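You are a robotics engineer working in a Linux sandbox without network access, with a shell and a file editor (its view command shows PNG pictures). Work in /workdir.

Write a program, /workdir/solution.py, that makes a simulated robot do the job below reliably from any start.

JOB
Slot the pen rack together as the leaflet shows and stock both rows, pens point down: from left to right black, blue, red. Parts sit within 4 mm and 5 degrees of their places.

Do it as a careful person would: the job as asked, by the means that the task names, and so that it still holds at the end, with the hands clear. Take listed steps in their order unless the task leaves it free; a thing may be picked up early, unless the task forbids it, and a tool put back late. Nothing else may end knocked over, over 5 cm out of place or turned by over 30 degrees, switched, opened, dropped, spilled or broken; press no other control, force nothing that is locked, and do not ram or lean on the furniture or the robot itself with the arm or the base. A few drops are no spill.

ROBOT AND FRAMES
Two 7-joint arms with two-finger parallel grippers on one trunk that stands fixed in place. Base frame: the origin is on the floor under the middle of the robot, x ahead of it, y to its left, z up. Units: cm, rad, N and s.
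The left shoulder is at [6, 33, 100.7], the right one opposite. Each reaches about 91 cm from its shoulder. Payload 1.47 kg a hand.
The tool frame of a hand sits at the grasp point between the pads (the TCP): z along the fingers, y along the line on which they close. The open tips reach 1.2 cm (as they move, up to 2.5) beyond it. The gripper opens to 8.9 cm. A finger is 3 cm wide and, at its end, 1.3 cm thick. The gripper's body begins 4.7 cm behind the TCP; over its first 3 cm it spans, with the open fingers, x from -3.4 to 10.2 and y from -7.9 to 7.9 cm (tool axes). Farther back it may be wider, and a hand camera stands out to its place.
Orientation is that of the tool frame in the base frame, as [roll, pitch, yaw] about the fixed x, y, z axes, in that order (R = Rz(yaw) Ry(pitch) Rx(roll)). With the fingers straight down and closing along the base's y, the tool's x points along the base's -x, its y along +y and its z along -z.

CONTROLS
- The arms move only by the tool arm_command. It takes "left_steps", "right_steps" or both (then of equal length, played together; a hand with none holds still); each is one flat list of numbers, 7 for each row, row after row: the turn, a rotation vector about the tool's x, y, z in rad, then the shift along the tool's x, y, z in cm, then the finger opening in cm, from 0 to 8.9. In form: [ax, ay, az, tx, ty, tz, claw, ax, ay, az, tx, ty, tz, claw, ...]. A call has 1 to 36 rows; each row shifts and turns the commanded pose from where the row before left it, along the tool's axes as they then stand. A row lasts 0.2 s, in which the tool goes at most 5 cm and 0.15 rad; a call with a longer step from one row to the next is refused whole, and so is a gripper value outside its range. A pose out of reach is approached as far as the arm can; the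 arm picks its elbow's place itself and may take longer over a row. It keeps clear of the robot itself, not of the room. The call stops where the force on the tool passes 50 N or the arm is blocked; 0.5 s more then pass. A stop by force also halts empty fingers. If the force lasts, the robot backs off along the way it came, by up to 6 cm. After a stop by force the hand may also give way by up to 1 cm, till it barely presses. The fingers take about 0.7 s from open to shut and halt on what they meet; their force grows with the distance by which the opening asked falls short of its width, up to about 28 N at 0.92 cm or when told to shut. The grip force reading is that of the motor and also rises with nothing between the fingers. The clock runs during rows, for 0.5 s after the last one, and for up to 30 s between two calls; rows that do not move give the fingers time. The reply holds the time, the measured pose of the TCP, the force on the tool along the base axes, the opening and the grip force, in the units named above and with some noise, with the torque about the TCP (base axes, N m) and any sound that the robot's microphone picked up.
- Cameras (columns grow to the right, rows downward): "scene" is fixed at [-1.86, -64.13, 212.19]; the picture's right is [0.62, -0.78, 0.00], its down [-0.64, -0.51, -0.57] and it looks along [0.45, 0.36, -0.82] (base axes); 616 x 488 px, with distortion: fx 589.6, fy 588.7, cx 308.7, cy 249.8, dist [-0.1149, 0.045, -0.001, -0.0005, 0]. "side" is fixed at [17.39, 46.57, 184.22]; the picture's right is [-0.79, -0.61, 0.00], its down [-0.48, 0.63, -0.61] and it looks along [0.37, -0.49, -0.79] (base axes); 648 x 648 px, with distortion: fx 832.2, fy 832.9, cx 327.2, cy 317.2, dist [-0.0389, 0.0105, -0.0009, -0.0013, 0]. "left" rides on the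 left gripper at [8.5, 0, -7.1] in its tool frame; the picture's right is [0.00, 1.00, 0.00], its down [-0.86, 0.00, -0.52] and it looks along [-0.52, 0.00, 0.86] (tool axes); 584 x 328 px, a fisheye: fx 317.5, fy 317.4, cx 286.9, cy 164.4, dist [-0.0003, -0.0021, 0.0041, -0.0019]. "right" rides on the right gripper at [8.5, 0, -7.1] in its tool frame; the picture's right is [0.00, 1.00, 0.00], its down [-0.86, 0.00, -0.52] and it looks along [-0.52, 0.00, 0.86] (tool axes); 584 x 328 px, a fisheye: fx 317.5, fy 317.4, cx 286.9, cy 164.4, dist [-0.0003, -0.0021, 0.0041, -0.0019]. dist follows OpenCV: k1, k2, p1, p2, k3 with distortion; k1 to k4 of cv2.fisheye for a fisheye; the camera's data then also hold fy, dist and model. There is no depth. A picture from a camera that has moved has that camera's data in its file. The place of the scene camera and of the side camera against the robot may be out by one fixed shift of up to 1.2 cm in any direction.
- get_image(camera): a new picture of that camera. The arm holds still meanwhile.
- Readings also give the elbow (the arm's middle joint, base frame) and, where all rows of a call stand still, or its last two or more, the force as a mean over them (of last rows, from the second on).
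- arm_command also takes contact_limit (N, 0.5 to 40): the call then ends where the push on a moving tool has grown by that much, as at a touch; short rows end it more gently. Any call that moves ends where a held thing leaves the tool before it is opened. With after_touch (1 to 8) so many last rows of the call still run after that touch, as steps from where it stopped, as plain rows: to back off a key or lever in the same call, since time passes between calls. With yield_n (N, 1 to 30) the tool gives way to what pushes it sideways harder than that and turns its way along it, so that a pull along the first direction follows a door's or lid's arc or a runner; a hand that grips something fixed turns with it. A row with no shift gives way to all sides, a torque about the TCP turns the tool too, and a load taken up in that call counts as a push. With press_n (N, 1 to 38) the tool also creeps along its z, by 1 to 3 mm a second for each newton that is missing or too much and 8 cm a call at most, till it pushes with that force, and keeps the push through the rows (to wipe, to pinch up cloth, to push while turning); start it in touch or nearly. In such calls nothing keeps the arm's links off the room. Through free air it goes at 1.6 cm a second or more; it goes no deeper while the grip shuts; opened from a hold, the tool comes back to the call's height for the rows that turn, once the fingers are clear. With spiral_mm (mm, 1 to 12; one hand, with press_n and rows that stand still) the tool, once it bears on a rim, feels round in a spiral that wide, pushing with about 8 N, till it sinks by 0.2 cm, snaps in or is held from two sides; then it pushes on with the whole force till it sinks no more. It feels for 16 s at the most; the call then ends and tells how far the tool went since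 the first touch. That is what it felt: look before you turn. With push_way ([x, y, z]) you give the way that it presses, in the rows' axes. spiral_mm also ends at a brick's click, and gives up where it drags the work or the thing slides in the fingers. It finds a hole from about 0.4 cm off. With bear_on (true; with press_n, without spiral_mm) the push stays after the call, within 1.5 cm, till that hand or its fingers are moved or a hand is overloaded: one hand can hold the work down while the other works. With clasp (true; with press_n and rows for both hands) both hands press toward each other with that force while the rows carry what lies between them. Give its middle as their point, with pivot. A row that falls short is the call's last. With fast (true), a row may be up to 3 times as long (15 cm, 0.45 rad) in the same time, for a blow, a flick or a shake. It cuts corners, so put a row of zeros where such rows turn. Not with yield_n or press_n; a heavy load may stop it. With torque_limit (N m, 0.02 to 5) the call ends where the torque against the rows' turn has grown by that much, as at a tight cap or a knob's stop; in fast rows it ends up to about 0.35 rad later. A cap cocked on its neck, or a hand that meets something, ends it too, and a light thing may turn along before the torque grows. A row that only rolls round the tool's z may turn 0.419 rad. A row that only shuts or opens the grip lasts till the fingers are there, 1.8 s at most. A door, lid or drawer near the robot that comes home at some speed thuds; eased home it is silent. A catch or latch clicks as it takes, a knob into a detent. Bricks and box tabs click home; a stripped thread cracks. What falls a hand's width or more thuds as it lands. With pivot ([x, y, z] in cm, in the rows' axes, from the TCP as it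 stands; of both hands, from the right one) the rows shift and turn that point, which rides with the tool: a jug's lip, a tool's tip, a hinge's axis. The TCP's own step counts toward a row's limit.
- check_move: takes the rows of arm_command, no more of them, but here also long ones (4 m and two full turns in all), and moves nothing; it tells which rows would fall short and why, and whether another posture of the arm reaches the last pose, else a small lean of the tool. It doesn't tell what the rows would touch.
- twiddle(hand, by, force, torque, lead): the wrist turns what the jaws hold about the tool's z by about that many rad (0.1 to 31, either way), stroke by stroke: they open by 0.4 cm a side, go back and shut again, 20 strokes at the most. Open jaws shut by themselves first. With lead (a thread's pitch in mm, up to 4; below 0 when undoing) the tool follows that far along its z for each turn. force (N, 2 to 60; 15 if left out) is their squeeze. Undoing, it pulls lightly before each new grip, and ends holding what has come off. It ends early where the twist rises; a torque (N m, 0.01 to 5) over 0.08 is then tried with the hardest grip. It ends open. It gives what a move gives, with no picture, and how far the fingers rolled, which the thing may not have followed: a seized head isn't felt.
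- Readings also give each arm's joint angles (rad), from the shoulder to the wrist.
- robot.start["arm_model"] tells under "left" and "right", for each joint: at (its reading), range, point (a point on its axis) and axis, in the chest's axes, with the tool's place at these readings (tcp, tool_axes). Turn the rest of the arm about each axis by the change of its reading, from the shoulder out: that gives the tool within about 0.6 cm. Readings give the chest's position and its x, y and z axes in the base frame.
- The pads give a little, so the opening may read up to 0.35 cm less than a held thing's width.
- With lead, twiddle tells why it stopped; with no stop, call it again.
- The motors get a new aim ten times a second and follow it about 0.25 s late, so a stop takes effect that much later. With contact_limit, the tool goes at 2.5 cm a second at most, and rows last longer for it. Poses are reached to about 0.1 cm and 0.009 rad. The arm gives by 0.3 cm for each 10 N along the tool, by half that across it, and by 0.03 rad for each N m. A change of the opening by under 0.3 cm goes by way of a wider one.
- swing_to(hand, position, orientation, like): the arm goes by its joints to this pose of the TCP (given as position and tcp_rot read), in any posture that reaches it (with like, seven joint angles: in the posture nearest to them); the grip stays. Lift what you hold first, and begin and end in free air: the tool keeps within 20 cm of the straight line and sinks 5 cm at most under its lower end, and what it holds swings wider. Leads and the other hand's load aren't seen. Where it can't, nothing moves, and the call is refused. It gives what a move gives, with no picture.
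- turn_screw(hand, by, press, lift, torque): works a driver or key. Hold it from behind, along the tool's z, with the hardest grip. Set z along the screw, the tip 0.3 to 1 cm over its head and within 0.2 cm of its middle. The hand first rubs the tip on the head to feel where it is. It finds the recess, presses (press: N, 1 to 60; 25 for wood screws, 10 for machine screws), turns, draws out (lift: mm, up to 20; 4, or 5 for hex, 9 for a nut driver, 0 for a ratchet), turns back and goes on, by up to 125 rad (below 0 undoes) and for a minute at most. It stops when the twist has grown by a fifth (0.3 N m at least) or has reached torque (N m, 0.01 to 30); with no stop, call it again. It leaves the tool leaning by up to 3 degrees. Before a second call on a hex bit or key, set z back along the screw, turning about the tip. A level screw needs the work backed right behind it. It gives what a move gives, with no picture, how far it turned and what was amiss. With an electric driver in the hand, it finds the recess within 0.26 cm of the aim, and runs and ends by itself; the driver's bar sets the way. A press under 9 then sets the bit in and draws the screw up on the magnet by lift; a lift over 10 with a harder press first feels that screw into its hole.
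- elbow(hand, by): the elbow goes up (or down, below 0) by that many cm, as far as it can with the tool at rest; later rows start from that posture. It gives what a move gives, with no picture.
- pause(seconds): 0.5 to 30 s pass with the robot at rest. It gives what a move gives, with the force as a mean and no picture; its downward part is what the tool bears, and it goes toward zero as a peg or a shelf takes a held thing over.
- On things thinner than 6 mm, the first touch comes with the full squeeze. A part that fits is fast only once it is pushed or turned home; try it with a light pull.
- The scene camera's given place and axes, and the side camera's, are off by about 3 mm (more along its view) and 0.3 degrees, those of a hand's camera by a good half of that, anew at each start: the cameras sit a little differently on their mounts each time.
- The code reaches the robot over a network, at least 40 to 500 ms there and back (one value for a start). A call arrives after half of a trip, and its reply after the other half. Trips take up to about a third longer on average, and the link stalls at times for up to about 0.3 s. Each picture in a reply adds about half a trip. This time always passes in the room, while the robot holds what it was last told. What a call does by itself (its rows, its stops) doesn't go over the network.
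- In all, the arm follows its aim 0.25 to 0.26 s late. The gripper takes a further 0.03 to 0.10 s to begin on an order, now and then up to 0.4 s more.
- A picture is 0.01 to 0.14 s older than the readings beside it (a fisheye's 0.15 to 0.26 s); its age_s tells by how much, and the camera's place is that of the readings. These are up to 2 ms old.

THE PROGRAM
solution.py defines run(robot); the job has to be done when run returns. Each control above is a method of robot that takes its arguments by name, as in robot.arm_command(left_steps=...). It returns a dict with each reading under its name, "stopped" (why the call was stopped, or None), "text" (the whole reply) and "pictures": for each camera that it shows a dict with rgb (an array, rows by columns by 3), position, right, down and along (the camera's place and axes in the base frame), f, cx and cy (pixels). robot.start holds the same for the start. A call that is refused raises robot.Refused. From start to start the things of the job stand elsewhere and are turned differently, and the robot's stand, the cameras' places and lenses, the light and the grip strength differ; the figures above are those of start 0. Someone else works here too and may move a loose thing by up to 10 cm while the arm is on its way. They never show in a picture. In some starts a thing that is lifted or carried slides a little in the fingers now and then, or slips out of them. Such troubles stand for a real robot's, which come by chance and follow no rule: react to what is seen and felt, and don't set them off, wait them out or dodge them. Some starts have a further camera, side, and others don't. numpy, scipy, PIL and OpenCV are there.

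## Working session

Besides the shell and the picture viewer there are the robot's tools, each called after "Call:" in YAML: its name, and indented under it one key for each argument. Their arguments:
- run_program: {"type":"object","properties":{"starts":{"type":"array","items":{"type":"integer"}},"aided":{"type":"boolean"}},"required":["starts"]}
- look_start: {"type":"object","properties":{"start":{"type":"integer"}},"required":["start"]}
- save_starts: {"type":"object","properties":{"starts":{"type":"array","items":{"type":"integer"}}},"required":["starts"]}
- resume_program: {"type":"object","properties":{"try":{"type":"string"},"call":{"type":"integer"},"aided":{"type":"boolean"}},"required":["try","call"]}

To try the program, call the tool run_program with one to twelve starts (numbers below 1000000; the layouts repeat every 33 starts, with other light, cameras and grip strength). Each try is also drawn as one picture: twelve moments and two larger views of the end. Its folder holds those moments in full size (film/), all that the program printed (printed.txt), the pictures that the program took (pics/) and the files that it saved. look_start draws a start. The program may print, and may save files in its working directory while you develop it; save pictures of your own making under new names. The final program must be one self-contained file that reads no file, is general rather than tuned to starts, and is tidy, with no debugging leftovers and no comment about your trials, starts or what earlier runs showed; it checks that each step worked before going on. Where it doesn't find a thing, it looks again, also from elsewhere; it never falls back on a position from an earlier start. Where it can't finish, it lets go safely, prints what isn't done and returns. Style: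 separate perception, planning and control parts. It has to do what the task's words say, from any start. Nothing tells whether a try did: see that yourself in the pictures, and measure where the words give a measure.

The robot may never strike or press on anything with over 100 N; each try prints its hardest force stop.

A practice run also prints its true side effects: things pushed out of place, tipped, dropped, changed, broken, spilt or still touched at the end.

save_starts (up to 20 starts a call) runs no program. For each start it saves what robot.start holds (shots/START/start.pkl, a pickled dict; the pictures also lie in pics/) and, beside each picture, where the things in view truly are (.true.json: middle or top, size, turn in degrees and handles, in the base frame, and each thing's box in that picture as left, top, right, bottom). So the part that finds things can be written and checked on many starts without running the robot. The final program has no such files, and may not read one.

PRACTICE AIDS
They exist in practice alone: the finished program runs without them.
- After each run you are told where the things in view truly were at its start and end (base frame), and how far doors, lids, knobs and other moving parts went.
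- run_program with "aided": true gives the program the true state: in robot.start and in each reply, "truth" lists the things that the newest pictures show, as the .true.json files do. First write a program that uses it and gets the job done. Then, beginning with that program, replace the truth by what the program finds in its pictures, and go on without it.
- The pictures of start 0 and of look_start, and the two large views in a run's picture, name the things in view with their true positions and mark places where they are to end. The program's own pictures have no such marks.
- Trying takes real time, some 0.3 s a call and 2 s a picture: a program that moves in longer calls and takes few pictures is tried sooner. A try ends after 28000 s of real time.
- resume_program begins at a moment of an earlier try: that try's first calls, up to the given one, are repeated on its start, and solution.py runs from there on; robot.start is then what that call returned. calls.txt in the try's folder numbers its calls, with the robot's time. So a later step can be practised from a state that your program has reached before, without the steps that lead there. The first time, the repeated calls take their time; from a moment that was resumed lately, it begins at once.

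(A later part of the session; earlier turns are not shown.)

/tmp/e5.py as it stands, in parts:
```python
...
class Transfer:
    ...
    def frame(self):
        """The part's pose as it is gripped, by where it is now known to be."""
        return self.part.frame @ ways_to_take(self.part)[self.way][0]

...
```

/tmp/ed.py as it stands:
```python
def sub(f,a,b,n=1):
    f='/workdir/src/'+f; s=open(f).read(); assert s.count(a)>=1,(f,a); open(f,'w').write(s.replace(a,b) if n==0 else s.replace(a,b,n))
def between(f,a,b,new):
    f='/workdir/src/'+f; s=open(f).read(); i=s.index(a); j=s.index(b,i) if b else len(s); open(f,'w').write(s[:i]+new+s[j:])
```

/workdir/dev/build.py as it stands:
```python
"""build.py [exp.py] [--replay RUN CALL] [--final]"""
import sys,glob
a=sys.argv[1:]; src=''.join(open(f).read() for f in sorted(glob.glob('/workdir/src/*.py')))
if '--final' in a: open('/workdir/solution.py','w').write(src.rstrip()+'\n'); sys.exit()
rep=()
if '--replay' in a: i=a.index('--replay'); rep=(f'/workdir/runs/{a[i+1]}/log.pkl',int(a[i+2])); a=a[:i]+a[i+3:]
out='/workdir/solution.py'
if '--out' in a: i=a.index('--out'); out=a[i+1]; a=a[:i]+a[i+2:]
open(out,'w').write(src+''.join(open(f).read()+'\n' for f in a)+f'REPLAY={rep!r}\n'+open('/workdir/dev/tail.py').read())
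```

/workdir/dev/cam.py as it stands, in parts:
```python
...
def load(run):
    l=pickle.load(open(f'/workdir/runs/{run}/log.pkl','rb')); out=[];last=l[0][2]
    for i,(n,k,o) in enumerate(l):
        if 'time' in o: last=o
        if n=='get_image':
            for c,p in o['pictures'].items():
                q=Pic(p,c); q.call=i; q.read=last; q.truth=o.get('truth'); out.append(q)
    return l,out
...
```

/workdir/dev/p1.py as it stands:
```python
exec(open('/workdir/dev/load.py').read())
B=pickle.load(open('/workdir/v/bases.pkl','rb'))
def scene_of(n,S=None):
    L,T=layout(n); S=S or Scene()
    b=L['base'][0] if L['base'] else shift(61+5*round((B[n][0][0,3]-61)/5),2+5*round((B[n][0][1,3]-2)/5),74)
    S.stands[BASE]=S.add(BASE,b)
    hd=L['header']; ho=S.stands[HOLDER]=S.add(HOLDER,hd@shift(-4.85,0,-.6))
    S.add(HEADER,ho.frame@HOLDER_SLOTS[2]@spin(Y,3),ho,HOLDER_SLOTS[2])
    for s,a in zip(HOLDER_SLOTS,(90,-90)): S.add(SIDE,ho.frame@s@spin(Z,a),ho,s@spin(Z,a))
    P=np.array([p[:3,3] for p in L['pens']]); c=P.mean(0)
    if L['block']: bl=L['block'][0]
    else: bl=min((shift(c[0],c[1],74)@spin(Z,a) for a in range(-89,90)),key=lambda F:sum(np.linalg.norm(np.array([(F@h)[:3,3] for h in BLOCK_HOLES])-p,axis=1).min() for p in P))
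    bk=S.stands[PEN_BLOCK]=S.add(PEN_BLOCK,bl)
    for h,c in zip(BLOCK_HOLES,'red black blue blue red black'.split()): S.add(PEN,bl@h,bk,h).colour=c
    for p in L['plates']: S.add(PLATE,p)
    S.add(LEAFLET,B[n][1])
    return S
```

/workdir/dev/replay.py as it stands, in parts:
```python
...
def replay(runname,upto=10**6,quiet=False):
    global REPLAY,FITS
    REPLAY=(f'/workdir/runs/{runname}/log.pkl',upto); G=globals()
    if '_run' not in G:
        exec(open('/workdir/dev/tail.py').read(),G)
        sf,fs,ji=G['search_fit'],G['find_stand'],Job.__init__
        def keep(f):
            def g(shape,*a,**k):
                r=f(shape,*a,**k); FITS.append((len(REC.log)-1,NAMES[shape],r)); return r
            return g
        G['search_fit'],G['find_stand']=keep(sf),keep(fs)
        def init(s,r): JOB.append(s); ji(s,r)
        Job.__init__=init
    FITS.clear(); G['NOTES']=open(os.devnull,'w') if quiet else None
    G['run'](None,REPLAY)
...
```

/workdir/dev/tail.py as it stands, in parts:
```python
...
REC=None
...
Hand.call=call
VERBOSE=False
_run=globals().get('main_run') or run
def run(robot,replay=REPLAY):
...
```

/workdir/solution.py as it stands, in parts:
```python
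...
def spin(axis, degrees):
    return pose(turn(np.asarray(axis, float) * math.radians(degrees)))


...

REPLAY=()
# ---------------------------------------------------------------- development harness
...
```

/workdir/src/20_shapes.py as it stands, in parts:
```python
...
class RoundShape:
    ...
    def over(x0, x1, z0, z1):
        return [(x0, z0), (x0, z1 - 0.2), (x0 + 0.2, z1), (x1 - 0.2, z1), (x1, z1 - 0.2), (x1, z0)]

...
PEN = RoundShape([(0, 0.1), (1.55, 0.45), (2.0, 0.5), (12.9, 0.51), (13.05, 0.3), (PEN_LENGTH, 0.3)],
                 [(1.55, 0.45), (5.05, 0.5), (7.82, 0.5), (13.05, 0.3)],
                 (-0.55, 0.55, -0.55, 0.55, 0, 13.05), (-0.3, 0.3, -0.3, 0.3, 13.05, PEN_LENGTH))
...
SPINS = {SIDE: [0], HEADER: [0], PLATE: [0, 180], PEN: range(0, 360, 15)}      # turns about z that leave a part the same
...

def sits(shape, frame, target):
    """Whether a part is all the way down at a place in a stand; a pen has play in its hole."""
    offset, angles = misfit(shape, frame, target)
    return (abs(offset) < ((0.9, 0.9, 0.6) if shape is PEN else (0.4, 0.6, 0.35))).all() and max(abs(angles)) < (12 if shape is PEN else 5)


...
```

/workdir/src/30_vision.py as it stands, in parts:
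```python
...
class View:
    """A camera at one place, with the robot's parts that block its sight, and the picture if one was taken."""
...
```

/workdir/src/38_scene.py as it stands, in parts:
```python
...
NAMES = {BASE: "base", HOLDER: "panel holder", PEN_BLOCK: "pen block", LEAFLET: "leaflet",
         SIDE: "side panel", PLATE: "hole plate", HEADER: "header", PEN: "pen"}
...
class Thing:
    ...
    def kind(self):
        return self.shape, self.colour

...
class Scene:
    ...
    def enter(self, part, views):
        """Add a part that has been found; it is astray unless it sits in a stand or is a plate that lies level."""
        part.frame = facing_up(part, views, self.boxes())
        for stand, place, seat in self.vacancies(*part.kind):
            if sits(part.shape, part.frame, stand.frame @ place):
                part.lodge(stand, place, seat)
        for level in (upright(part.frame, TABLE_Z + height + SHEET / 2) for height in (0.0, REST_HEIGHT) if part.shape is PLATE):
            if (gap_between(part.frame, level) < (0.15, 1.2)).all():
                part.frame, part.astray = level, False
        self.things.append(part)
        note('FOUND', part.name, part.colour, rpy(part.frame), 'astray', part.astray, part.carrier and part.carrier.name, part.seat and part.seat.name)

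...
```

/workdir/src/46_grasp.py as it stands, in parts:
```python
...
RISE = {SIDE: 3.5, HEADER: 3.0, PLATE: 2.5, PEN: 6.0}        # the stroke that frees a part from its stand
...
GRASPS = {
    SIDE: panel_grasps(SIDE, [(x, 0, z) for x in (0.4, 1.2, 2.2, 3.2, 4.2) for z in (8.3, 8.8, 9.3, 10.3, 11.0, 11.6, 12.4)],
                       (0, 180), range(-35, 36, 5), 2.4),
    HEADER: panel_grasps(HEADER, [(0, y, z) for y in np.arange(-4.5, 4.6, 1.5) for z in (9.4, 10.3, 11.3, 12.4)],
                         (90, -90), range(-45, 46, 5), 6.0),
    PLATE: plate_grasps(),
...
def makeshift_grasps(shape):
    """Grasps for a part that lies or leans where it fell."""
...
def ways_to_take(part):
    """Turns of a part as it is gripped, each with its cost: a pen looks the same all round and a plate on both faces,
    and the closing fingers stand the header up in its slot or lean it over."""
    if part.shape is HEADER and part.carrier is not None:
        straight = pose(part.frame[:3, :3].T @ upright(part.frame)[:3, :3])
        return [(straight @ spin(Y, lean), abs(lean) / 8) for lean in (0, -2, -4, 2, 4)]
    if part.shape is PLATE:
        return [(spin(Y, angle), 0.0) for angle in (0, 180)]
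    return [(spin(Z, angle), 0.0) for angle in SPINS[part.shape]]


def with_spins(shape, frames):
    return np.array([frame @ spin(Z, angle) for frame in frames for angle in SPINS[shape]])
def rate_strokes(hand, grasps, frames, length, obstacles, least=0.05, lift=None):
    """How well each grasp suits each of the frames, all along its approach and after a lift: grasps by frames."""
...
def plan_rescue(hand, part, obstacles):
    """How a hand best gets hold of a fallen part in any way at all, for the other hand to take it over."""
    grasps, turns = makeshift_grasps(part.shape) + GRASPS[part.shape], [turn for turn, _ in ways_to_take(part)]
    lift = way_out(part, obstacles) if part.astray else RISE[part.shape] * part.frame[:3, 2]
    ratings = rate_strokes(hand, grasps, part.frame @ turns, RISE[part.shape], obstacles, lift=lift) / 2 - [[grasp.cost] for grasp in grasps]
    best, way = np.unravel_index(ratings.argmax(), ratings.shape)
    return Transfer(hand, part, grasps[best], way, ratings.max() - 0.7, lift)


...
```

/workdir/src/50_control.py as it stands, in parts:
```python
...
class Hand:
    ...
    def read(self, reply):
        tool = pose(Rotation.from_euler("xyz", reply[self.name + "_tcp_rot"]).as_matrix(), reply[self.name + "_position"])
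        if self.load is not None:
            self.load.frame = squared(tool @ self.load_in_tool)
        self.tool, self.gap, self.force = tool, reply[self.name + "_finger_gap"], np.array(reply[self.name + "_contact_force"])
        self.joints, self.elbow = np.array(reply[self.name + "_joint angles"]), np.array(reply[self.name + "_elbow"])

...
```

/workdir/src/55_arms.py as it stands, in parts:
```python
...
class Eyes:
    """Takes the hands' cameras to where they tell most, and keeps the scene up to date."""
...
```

```bash
cd /workdir && ls -la runs/024*/ | head -80; cat dev/load.py; cat dev/dry.py; df -h . | tail -1; nproc; free -g
```

```text
runs/024_start0/:
total 17884
drwxr-xr-x  2 agent agent     4096 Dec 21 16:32 .
drwxr-xr-x 89 agent agent     4096 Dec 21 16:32 ..
-rw-r--r--  1 agent agent     2014 Jan  1  1970 calls.txt
-rw-r--r--  1 agent agent  1265143 Jan  1  1970 film.png
-rw-r--r--  1 agent agent 16871107 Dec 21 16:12 log.pkl
-rw-r--r--  1 agent agent    11492 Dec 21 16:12 notes.txt
-rw-r--r--  1 agent agent       77 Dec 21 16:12 printed.txt
-rw-r--r--  1 agent agent   144490 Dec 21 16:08 solution.py

runs/024_start1/:
total 1504
drwxr-xr-x  2 agent agent    4096 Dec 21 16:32 .
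drwxr-xr-x 89 agent agent    4096 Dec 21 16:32 ..
-rw-r--r--  1 agent agent    6231 Jan  1  1970 calls.txt
-rw-r--r--  1 agent agent 1338634 Jan  1  1970 film.png
-rw-r--r--  1 agent agent   30804 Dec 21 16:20 notes.txt
-rw-r--r--  1 agent agent     336 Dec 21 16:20 printed.txt
-rw-r--r--  1 agent agent  144490 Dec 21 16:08 solution.py

runs/024_start2/:
total 17364
drwxr-xr-x  2 agent agent     4096 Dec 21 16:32 .
drwxr-xr-x 89 agent agent     4096 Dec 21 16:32 ..
-rw-r--r--  1 agent agent     1931 Jan  1  1970 calls.txt
-rw-r--r--  1 agent agent  1317433 Jan  1  1970 film.png
-rw-r--r--  1 agent agent 16283720 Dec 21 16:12 log.pkl
-rw-r--r--  1 agent agent    11217 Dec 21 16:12 notes.txt
-rw-r--r--  1 agent agent       99 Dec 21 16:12 printed.txt
-rw-r--r--  1 agent agent   144490 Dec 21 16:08 solution.py

runs/024_start3/:
total 39380
drwxr-xr-x  2 agent agent     4096 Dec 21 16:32 .
drwxr-xr-x 89 agent agent     4096 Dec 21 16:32 ..
-rw-r--r--  1 agent agent     5574 Jan  1  1970 calls.txt
-rw-r--r--  1 agent agent  1406528 Jan  1  1970 film.png
-rw-r--r--  1 agent agent 38719442 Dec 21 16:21 log.pkl
-rw-r--r--  1 agent agent    25199 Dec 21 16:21 notes.txt
-rw-r--r--  1 agent agent       79 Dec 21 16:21 printed.txt
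-rw-r--r--  1 agent agent   144490 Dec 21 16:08 solution.py

runs/024_start4/:
total 32896
drwxr-xr-x  2 agent agent     4096 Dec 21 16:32 .
drwxr-xr-x 89 agent agent     4096 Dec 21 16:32 ..
-rw-r--r--  1 agent agent     4613 Jan  1  1970 calls.txt
-rw-r--r--  1 agent agent  1265076 Jan  1  1970 film.png
-rw-r--r--  1 agent agent 32219705 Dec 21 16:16 log.pkl
-rw-r--r--  1 agent agent    25718 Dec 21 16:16 notes.txt
-rw-r--r--  1 agent agent      368 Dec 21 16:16 printed.txt
-rw-r--r--  1 agent agent   144490 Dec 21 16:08 solution.py

runs/024_start5/:
total 23676
drwxr-xr-x  2 agent agent     4096 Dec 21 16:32 .
drwxr-xr-x 89 agent agent     4096 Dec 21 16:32 ..
-rw-r--r--  1 agent agent     2889 Jan  1  1970 calls.txt
-rw-r--r--  1 agent agent  1311992 Jan  1  1970 film.png
-rw-r--r--  1 agent agent 22747781 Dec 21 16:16 log.pkl
-rw-r--r--  1 agent agent    13839 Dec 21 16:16 notes.txt
-rw-r--r--  1 agent agent       35 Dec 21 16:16 printed.txt
-rw-r--r--  1 agent agent   144490 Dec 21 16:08 solution.py
import pickle,json,glob,sys,time
for f in sorted(glob.glob('/workdir/src/*.py')): exec(compile(open(f).read(),f,'exec'))
def note(*a):
    if globals().get('DEBUG'): print(*a)
def rpy(F): return np.r_[F[:3,3],Rotation.from_matrix(F[:3,:3]).as_euler('xyz',degrees=True)]
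def tw(F): t=as_twist(F); return np.r_[t[:3],np.degrees(t[3:])]
np.set_printoptions(precision=2,suppress=True,linewidth=170)
SH={'left':np.array([6,33,100.7]),'right':np.array([6,-33,100.7])}
def toolof(o,h): return pose(Rotation.from_euler('xyz',o[h+'_tcp_rot']).as_matrix(),o[h+'_position'])
def layout(n):
    T={}
    for f in glob.glob(f'/workdir/shots/{n}/pics/*.true.json'):
        for t in json.load(open(f))['things']:
            if 'yaw' in t: T[(t['name'],tuple(t['centre']))]=t
    g=lambda nm:sorted([t for t in T.values() if t['name']==nm],key=lambda t:t['centre'][0])
    F=lambda t,z,a:shift(t['centre'][0],t['centre'][1],z)@spin(Z,t['yaw']+a)
    L=dict(plates=[F(t,75.45,90) for t in g('hole plate')],header=F(g('header panel')[0],74.6,90),sides=[F(t,74.6,90) for t in g('side panel')],pens=[F(t,74.6,0) for t in g('click pen')])
    L['base']=[F(t,74,90) for t in g('pen rack base')]; L['block']=[F(t,74,90) for t in g('pen block')]
    return L,T
def xya(F): return np.r_[F[:3,3],heading(F[:3,0])]
def logviews(run):
    l=pickle.load(open(f'/workdir/runs/{run}/log.pkl','rb')); out=[];last=l[0][2]; st=last
    cams={c:Camera(p) for c,p in st['pictures'].items()}
    off={h:(toolof(st,h)@CAMERA)[:3,3]-st['pictures'][h]['position'] for h in SH}
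    for i,(n,k,o) in enumerate(l):
        if 'time' in o: last=o
        if n=='get_image':
            for c,p in o['pictures'].items():
                v=View(cams[c],moved(camera_pose(p),off.get(c,0)),Boxes.joined(Body(SH[h],last[h+'_finger_gap']).boxes(toolof(last,h),np.array(last[h+'_elbow'])) for h in SH),p['rgb']); v.name=c; v.read=last; v.truth=o.get('truth'); v.call=i; out.append(v)
    return out,cams,l
def drawfit(fits,vi=0,scale=3,crop=True):
    v=fits[0].outlines[vi].view
    im=cv2.resize(np.clip(v.image[...,::-1],0,255).astype(np.uint8),None,fx=scale,fy=scale,interpolation=cv2.INTER_CUBIC); U=[]
    for f in fits:
        o=f.outlines[vi]; u=v.project(apply(f.frame,o.points)); U.append(u)
        for a,ok,m in zip(u,o.found,f.misses[vi]):
            cv2.circle(im,tuple(((a+.5)*scale-.5).round().astype(int)),1,(0,255,0) if ok and abs(m)<.9 else (0,0,255),-1)
    U=np.vstack(U)
    if crop and len(U):
        a=np.maximum((U.min(0)-12)*scale,0).astype(int); b=((U.max(0)+12)*scale).astype(int); im=im[a[1]:b[1],a[0]:b[0]]
    return im
def sheet(ims,path,width=1900):
    x=y=h=0; pos=[]
    for im in ims:
        if x+im.shape[1]>width and x: x=0;y+=h;h=0
        pos.append((x,y)); x+=im.shape[1]+4; h=max(h,im.shape[0]+4)
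    out=np.zeros((y+h,max(p[0]+im.shape[1] for p,im in zip(pos,ims)),3),np.uint8)
    for (x,y),im in zip(pos,ims): out[y:y+im.shape[0],x:x+im.shape[1]]=im
    cv2.imwrite(path,out)
def flatten(v,F,x0,x1,z0,z1,y,res=0.02,ax='xz'):
    a,b=np.meshgrid(np.arange(x0,x1,res),np.arange(z1,z0,-res)); c=0*a+y
    P=np.stack({'xz':[a,c,b],'yz':[c,a,b],'yx':[b,a,c]}[ax],-1)
    im=np.ascontiguousarray(np.clip(v.colours(v.project(apply(F,P)))[...,::-1],0,255).astype(np.uint8))
    for x in np.arange(np.ceil(x0),x1):
        cv2.putText(im,f'{x:.0f}',(int((x-x0)/res),12),0,.4,(0,255,255))
        for z in np.arange(np.ceil(z0),z1): cv2.circle(im,(int((x-x0)/res),int((z1-z)/res)),1,(0,255,255),-1)
    for z in np.arange(np.ceil(z0),z1): cv2.putText(im,f'{z:.0f}',(0,int((z1-z)/res)),0,.4,(0,255,255))
    return im
"""Offline dry run of the whole job with an ideal robot and ideal sight: dry.py [layouts]"""
_n=__name__; __name__='x'
exec(open('/workdir/dev/p1.py').read())
import traceback,copy
START=pickle.load(open('/workdir/runs/013_start1/log.pkl','rb'))[0][2]
class Fake:
    Refused=type('Refused',(Exception,),{})
    def __init__(s): s.start=START; s.T={h:toolof(START,h) for h in SH}; s.gap={h:8.9 for h in SH}; s.t=0; s.width={}; s.pics=0; s.calls=0
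    def reply(s):
        o={'stopped':None,'text':''}; s.calls+=1
        for h,T in s.T.items():
            P=Posture(SH[h],T[None]); e=(3*P.frames[0,2,:3,3]-SH[h])/2
            o.update({h+'_position':T[:3,3],h+'_tcp_rot':Rotation.from_matrix(T[:3,:3]).as_euler('xyz'),h+'_finger_gap':s.gap[h],h+'_contact_force':np.zeros(3),h+'_joint angles':np.zeros(7),h+'_elbow':e})
        return o
    def arm_command(s,**k):
        for h in SH:
            for r in np.reshape(k.get(h+'_steps',[]),(-1,7)):
                assert np.linalg.norm(r[:3])<=.15 and np.linalg.norm(r[3:6])<=5
                s.T[h]=s.T[h]@pose(turn(r[:3]),r[3:6]); s.gap[h]=r[6] or s.width[h]; s.t+=max(.2,np.linalg.norm(r[3:6])/2.5*('contact_limit' in k))
        s.t+=.8; return s.reply()
    def swing_to(s,hand,position,orientation,like): s.T[hand]=pose(Rotation.from_euler('xyz',orientation).as_matrix(),position); s.t+=3; return s.reply()
    def check_move(s,**k): return {'text':''}
    def pause(s,**k): return s.reply()
    def get_image(s,camera):
        C=s.T[camera]@CAMERA; s.pics+=1
        return {'pictures':{camera:dict(START['pictures'][camera],position=C[:3,3],right=C[:3,0],down=C[:3,1],along=C[:3,2])}}
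LOG=[]
def note(*a):
    if a[0]=='pick': LOG.append(f'{a[1][:2]}:{a[2][0]}{a[3]:.1f}'+'*'*(not a[6]))
    if a[0]=='HANDOVER': LOG.append('>')
    if a[0]=='TROUBLE': LOG.append('TROUBLE '+str(a[1])[:50]+' @'+' '.join(f.name for f in traceback.extract_tb(a[1].__traceback__)[2:]))
    if a[0]=='laid': LOG.append(str(a[1][[0,1,5]].round()))
    if globals().get('DEBUG'): _print(*a)
_print=print
def setup(n):
    R=Fake(); J=Job(R); S=scene_of(n,J.scene); LOG.clear()
    for h in J.arms.hands: h.camera_offset=0
    S.measure=lambda *a,**k:True; S.measure_rack=lambda *a:True; S.survey=lambda *a,**k:None; J.eyes.acquainted=True; S.furniture=furniture(*S.base.frame[:2,3]); globals()['pen_colour']=lambda *a:None; globals()['PATIENCE']=3
    rest=S.loose(PLATE)[0].frame.copy(); rest[:3,3]=np.mean([p.frame[:3,3] for p in S.loose(PLATE)],0); rest[2,3]=74
    g=plan_grid(74.2); table=(g[...,0]>S.base.frame[0,3]-13.5)&(g[...,1]>S.base.frame[1,3]-43)&(g[...,1]<58); S.inland=CELL*distance_transform_edt(table)
    def maps(views,colour,height,others):
        F=np.array([shift(*p) for p in g.reshape(-1,3)])
        return None,(Boxes.joined([others,Boxes([rest],[(5.6,5.7,1)])]).gaps(F,np.zeros(3),1.0).reshape(g.shape[:2])>.5)&table
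    globals()['plan_maps']=maps
    def home(part,v): part.frame=part.expected; return True
    S.is_home=home; J.eyes.search=lambda *a:False
    gr=J.handling.grip
    def grip(tr,*a): R.width[tr.hand.name]=tr.grasp.width; gr(tr,*a)
    J.handling.grip=grip; globals()['print']=lambda *a,**k:LOG.append(a[0]) if a[0].startswith('Not') else None
    return R,J,S
def dry(n):
    R,J,S=setup(n); t=time.process_time(); r='ok'
    try: J.work()
    except Exception as e: r=repr(e)+' '+' '.join(f'{f.name}:{f.lineno}' for f in traceback.extract_tb(e.__traceback__)[2:])
    return f'{n:2d} {r} sim {R.t:.0f} cpu {time.process_time()-t:.0f} pics {R.pics} calls {R.calls} '+' '.join(LOG)
if _n=='__main__':
    import multiprocessing as mp; dry.__module__='__main__'; N=[int(a) for a in sys.argv[1:]] or range(33); DEBUG=False
    with mp.get_context('fork').Pool(2) as P:
        for s in P.imap(dry,N): _print(s,flush=True)
/dev/vda        252G  2.6G   79G   4% /
2
               total        used        free      shared  buff/cache   available
Mem:               3           0           2           0           0           3
Swap:              0           0           0
```

```bash
cd /workdir && cp -r src /tmp/src_bak_7 && cat > /tmp/e.py <<'EOF'
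s=open('/workdir/dev/tail.py').read()
add='''
_view_init=View.__init__
def view_init(s,camera,given,blocked,rgb=None):
    _view_init(s,camera,given,blocked,rgb); s.rgb=rgb
View.__init__=view_init
def plain_scene(S):
    def t(x): return dict(name=x.name,frame=x.frame.copy(),carrier=x.carrier and x.carrier.name,place=x.place,colour=x.colour,astray=x.astray,seat=x.seat and x.seat.name)
    return dict(things=[t(x) for x in S.things],gone=[t(x) for x in S.gone],inland=S.inland)
_search=Eyes.search
def search(E,kind,views):
    d=dict(kind=(NAMES[kind[0]],kind[1]),before=plain_scene(E.scene),first=len(views)); r=None
    try:
        r=_search(E,kind,views); return r
    finally:
        d.update(result=r,after=plain_scene(E.scene),truths={i:o['truth'] for i,(_,_,o) in list(enumerate(REC.log))[-150:] if 'truth' in o and o.get('pictures')},
          start={h.name:{k:v for k,v in REC.start['pictures'][h.name].items() if k!='truth'} for h in E.hands},cams={h.name:(h.camera.error,h.camera.gains) for h in E.hands},
          views=[(next(h.name for h in E.hands if h.camera is v.camera),v.given,v.blocked.frames,v.blocked.halves,cv2.imencode('.png',np.asarray(v.rgb,np.uint8))[1]) for v in views])
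        pickle.dump(d,open(os.path.join(os.environ.get('DUMP','.'),f'search_{len(REC.log)-1:04d}.pkl'),'wb'))
Eyes.search=search
VERBOSE=False
'''
s=s.replace('VERBOSE=False\n',add.lstrip('\n'),1)
open('/workdir/dev/tail.py','w').write(s)
EOF
python3 /tmp/e.py; cat dev/replay.py; cat dev/p1.py | head -40; python3 - <<'EOF'
import pickle
l=pickle.load(open('/workdir/runs/024_start0/log.pkl','rb'))
t=[o['truth'] for _,_,o in l if 'truth' in o and o.get('pictures')][-1]
print(type(t), str(t)[:1500])
EOF
```

```text
"""replay.py RUN [CALL]: run the current src on a logged try; FITS collects (call, name, fit) of every measure."""
exec(open('/workdir/dev/load.py').read())
import os
FITS=[]; JOB=[]
def replay(runname,upto=10**6,quiet=False):
    global REPLAY,FITS
    REPLAY=(f'/workdir/runs/{runname}/log.pkl',upto); G=globals()
    if '_run' not in G:
        exec(open('/workdir/dev/tail.py').read(),G)
        sf,fs,ji=G['search_fit'],G['find_stand'],Job.__init__
        def keep(f):
            def g(shape,*a,**k):
                r=f(shape,*a,**k); FITS.append((len(REC.log)-1,NAMES[shape],r)); return r
            return g
        G['search_fit'],G['find_stand']=keep(sf),keep(fs)
        def init(s,r): JOB.append(s); ji(s,r)
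        Job.__init__=init
    FITS.clear(); G['NOTES']=open(os.devnull,'w') if quiet else None
    G['run'](None,REPLAY)
def show(call,names=None,scale=2,crop=True):
    F=[f for c,n,f in FITS if c==call and (names is None or n in names) and f is not None]
    return [drawfit([f for f in F if f.outlines[i].view is F[0].outlines[i].view],i,scale,crop) for i in range(len(F[0].outlines))]
if __name__=='__main__': replay(sys.argv[1],*map(int,sys.argv[2:3]))
exec(open('/workdir/dev/load.py').read())
B=pickle.load(open('/workdir/v/bases.pkl','rb'))
def scene_of(n,S=None):
    L,T=layout(n); S=S or Scene()
    b=L['base'][0] if L['base'] else shift(61+5*round((B[n][0][0,3]-61)/5),2+5*round((B[n][0][1,3]-2)/5),74)
    S.stands[BASE]=S.add(BASE,b)
    hd=L['header']; ho=S.stands[HOLDER]=S.add(HOLDER,hd@shift(-4.85,0,-.6))
    S.add(HEADER,ho.frame@HOLDER_SLOTS[2]@spin(Y,3),ho,HOLDER_SLOTS[2])
    for s,a in zip(HOLDER_SLOTS,(90,-90)): S.add(SIDE,ho.frame@s@spin(Z,a),ho,s@spin(Z,a))
    P=np.array([p[:3,3] for p in L['pens']]); c=P.mean(0)
    if L['block']: bl=L['block'][0]
    else: bl=min((shift(c[0],c[1],74)@spin(Z,a) for a in range(-89,90)),key=lambda F:sum(np.linalg.norm(np.array([(F@h)[:3,3] for h in BLOCK_HOLES])-p,axis=1).min() for p in P))
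    bk=S.stands[PEN_BLOCK]=S.add(PEN_BLOCK,bl)
    for h,c in zip(BLOCK_HOLES,'red black blue blue red black'.split()): S.add(PEN,bl@h,bk,h).colour=c
    for p in L['plates']: S.add(PLATE,p)
    S.add(LEAFLET,B[n][1])
    return S
<class 'list'> [{'name': 'side panel', 'centre': [63.6, 14.6, 76.2], 'size': [0.5, 12.9, 12.4], 'yaw': 11.0, 'tilt': 90, 'foot_top_z': [76.0, 76.5]}, {'name': 'hole plate', 'centre': [78.7, -13.7, 75.4], 'size': [16.6, 3.8, 0.5], 'yaw': -98.0, 'tilt': 0, 'foot_top_z': [75.2, 75.7]}, {'name': 'side panel', 'centre': [68.2, 17.0, 80.8], 'size': [0.5, 12.9, 12.4], 'yaw': 162.0, 'tilt': 7, 'foot_top_z': [74.6, 87.0]}, {'name': 'hole plate', 'centre': [84.8, -14.5, 75.4], 'size': [16.6, 3.8, 0.5], 'yaw': -98.0, 'tilt': 0, 'foot_top_z': [75.2, 75.7]}, {'name': 'header panel', 'centre': [72.2, 15.7, 80.8], 'size': [17.6, 0.5, 12.5], 'yaw': -108.0, 'tilt': 3, 'foot_top_z': [74.6, 87.1]}, {'name': 'click pen', 'centre': [61.3, -31.6, 81.7], 'size': [1.3, 1.1, 14.2], 'yaw': -59.0, 'tilt': 0, 'foot_top_z': [74.6, 88.8]}, {'name': 'click pen', 'centre': [63.5, -35.1, 81.7], 'size': [1.3, 1.1, 14.2], 'yaw': 11.0, 'tilt': 0, 'foot_top_z': [74.6, 88.8]}, {'name': 'click pen', 'centre': [65.6, -38.6, 81.7], 'size': [1.3, 1.1, 14.2], 'yaw': 81.0, 'tilt': 0, 'foot_top_z': [74.6, 88.8]}, {'name': 'click pen', 'centre': [65.2, -29.0, 81.7], 'size': [1.3, 1.1, 14.2], 'yaw': 151.0, 'tilt': 0, 'foot_top_z': [74.6, 88.8]}, {'name': 'click pen', 'centre': [67.4, -32.7, 81.7], 'size': [1.3, 1.1, 14.2], 'yaw': -139.0, 'tilt': 0, 'foot_top_z': [74.6, 88.8]}, {'name': 'click pen', 'centre': [69.7, -36.4, 81.7], 'size': [1.3, 1.1, 14.2], 'yaw': -69.0, 'tilt': 0, 'foot_top_z': [74.6, 88.8]}, {'name': 'panel holder', 'cen
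```

```bash
cd /workdir && mkdir -p cases && cat > /tmp/redump.py <<'EOF'
import sys,os
run=sys.argv[1]; os.makedirs(f'/workdir/cases/{run}',exist_ok=True); os.environ['DUMP']=f'/workdir/cases/{run}'
s=open(f'/workdir/runs/{run}/solution.py').read()
s=s[:s.index("REPLAY=()")]+f"REPLAY=('/workdir/runs/{run}/log.pkl',10**6)\n"+open('/workdir/dev/tail.py').read()
G={'__name__':'x'}; os.chdir(f'/workdir/runs/{run}'); exec(compile(s,'s','exec'),G); G['NOTES']=open(os.devnull,'w'); G['run'](None,G['REPLAY'])
EOF
export OMP_NUM_THREADS=1; (for r in 0 3 5; do python3 /tmp/redump.py 024_start$r; done) > /tmp/a.txt 2>&1 & (for r in 2 4; do python3 /tmp/redump.py 024_start$r; done) > /tmp/b.txt 2>&1; wait; cat /tmp/a.txt /tmp/b.txt | cut -c1-200; ls -la cases/*
```

```text
testing left side panel
no grasp [ 57.75  12.65  76.31  90.84  -0.13 108.74]
testing right side panel
recovered 2 passes 0 fails
recovered 1 passes 0 fails
testing front hole plate
not found
testing header
T: the header has left the left hand
no grasp [74.41 23.64 74.6   0.32  6.76 -2.37]
s:2315: UserWarning: Gimbal lock detected. Setting third angle to zero since it is not possible to uniquely determine all angles.
testing blue pen of the back row
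T: the fingers did not close on the pen
T: the fingers did not close on the pen
T: the fingers did not close on the pen
no grasp [ 55.73 -20.85  74.57 180.   -88.71 -14.59]
cases/024_start0:
total 2956
drwxr-xr-x 2 agent agent    4096 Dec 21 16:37 .
drwxr-xr-x 7 agent agent    4096 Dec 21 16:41 ..
-rw-r--r-- 1 agent agent 3016153 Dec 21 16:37 search_0094.pkl

cases/024_start2:
total 2968
drwxr-xr-x 2 agent agent    4096 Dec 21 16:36 .
drwxr-xr-x 7 agent agent    4096 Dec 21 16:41 ..
-rw-r--r-- 1 agent agent 3029700 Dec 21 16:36 search_0090.pkl

cases/024_start3:
total 13204
drwxr-xr-x 2 agent agent    4096 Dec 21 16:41 .
drwxr-xr-x 7 agent agent    4096 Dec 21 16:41 ..
-rw-r--r-- 1 agent agent 2911723 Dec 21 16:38 search_0094.pkl
-rw-r--r-- 1 agent agent 2984929 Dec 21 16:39 search_0187.pkl
-rw-r--r-- 1 agent agent 3538311 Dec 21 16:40 search_0194.pkl
-rw-r--r-- 1 agent agent 4072429 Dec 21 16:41 search_0200.pkl

cases/024_start4:
total 11628
drwxr-xr-x 2 agent agent    4096 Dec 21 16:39 .
drwxr-xr-x 7 agent agent    4096 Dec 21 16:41 ..
-rw-r--r-- 1 agent agent 2974538 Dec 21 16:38 search_0091.pkl
-rw-r--r-- 1 agent agent 2947245 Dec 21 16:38 search_0128.pkl
-rw-r--r-- 1 agent agent 2976329 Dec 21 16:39 search_0166.pkl
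-rw-r--r-- 1 agent agent 2993338 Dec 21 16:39 search_0206.pkl

cases/024_start5:
total 5432
drwxr-xr-x 2 agent agent    4096 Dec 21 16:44 .
drwxr-xr-x 7 agent agent    4096 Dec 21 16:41 ..
-rw-r--r-- 1 agent agent 5552712 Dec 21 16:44 search_0132.pkl
```

```bash
cd /workdir && cat > /tmp/e.py <<'EOF'
exec(open('/tmp/ed.py').read())
sub('20_shapes.py','''def sits(shape, frame, target):
    """Whether a part is all the way down at a place in a stand; a pen has play in its hole."""''','''def sits(shape, frame, target, lean=5):
    """Whether a part is all the way down at a place in a stand; a pen has play in its hole."""''')
sub('20_shapes.py',"(12 if shape is PEN else 5)","(12 if shape is PEN else lean)")
sub('38_scene.py',"if sits(part.shape, part.frame, stand.frame @ place):","if sits(part.shape, part.frame, stand.frame @ place, 5 if seat else 10):")
sub('46_grasp.py','''    return [(spin(Z, angle), 0.0) for angle in SPINS[part.shape]]


def with_spins''','''    turns = [spin(Z, angle) for angle in SPINS[part.shape]]
    return [(turn, 6 * abs((part.frame @ turn)[2, 1]) * (part.astray and part.shape is PEN)) for turn in turns]


def with_spins''')
sub('46_grasp.py','''    """Turns of a part as it is gripped, each with its cost: a pen looks the same all round and a plate on both faces,
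    and the closing fingers stand the header up in its slot or lean it over."""''','''    """Turns of a part as it is gripped, each with its cost: a plate looks the same on both faces and a pen all round,
    though a fallen one is best pinched level, and the closing fingers stand the header up in its slot or lean it over."""''')
sub('46_grasp.py','''    grasps, turns = makeshift_grasps(part.shape) + GRASPS[part.shape], [turn for turn, _ in ways_to_take(part)]
''','''    grasps, (turns, costs) = makeshift_grasps(part.shape) + GRASPS[part.shape], zip(*ways_to_take(part))
''')
sub('46_grasp.py','''    ratings = rate_strokes(hand, grasps, part.frame @ turns, RISE[part.shape], obstacles, lift=lift) / 2 - [[grasp.cost] for grasp in grasps]
''','''    ratings = (rate_strokes(hand, grasps, part.frame @ turns, RISE[part.shape], obstacles, lift=lift) - costs) / 2 - [[grasp.cost] for grasp in grasps]
''')
EOF
python3 /tmp/e.py && python3 dev/build.py && python3 -c "
import ast;ast.parse(open('/workdir/solution.py').read())" && OMP_NUM_THREADS=1 python3 dev/dry.py 3 9
```

```text
 3 ok sim 672 cpu 57 pics 155 calls 254 si:l0.4 si:l0.0 ho:r1.4 ho:r1.1 he:l1.5 pe:r0.8 pe:r0.6 pe:l0.7 pe:r1.0 pe:r1.1 pe:r1.2
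 9 ok sim 634 cpu 55 pics 155 calls 250 si:l1.1 si:l0.2 ho:l1.2 ho:l1.3 he:l1.6 pe:l0.9 pe:r0.6 pe:r0.9 pe:r1.1 pe:r0.8 pe:r1.3
```

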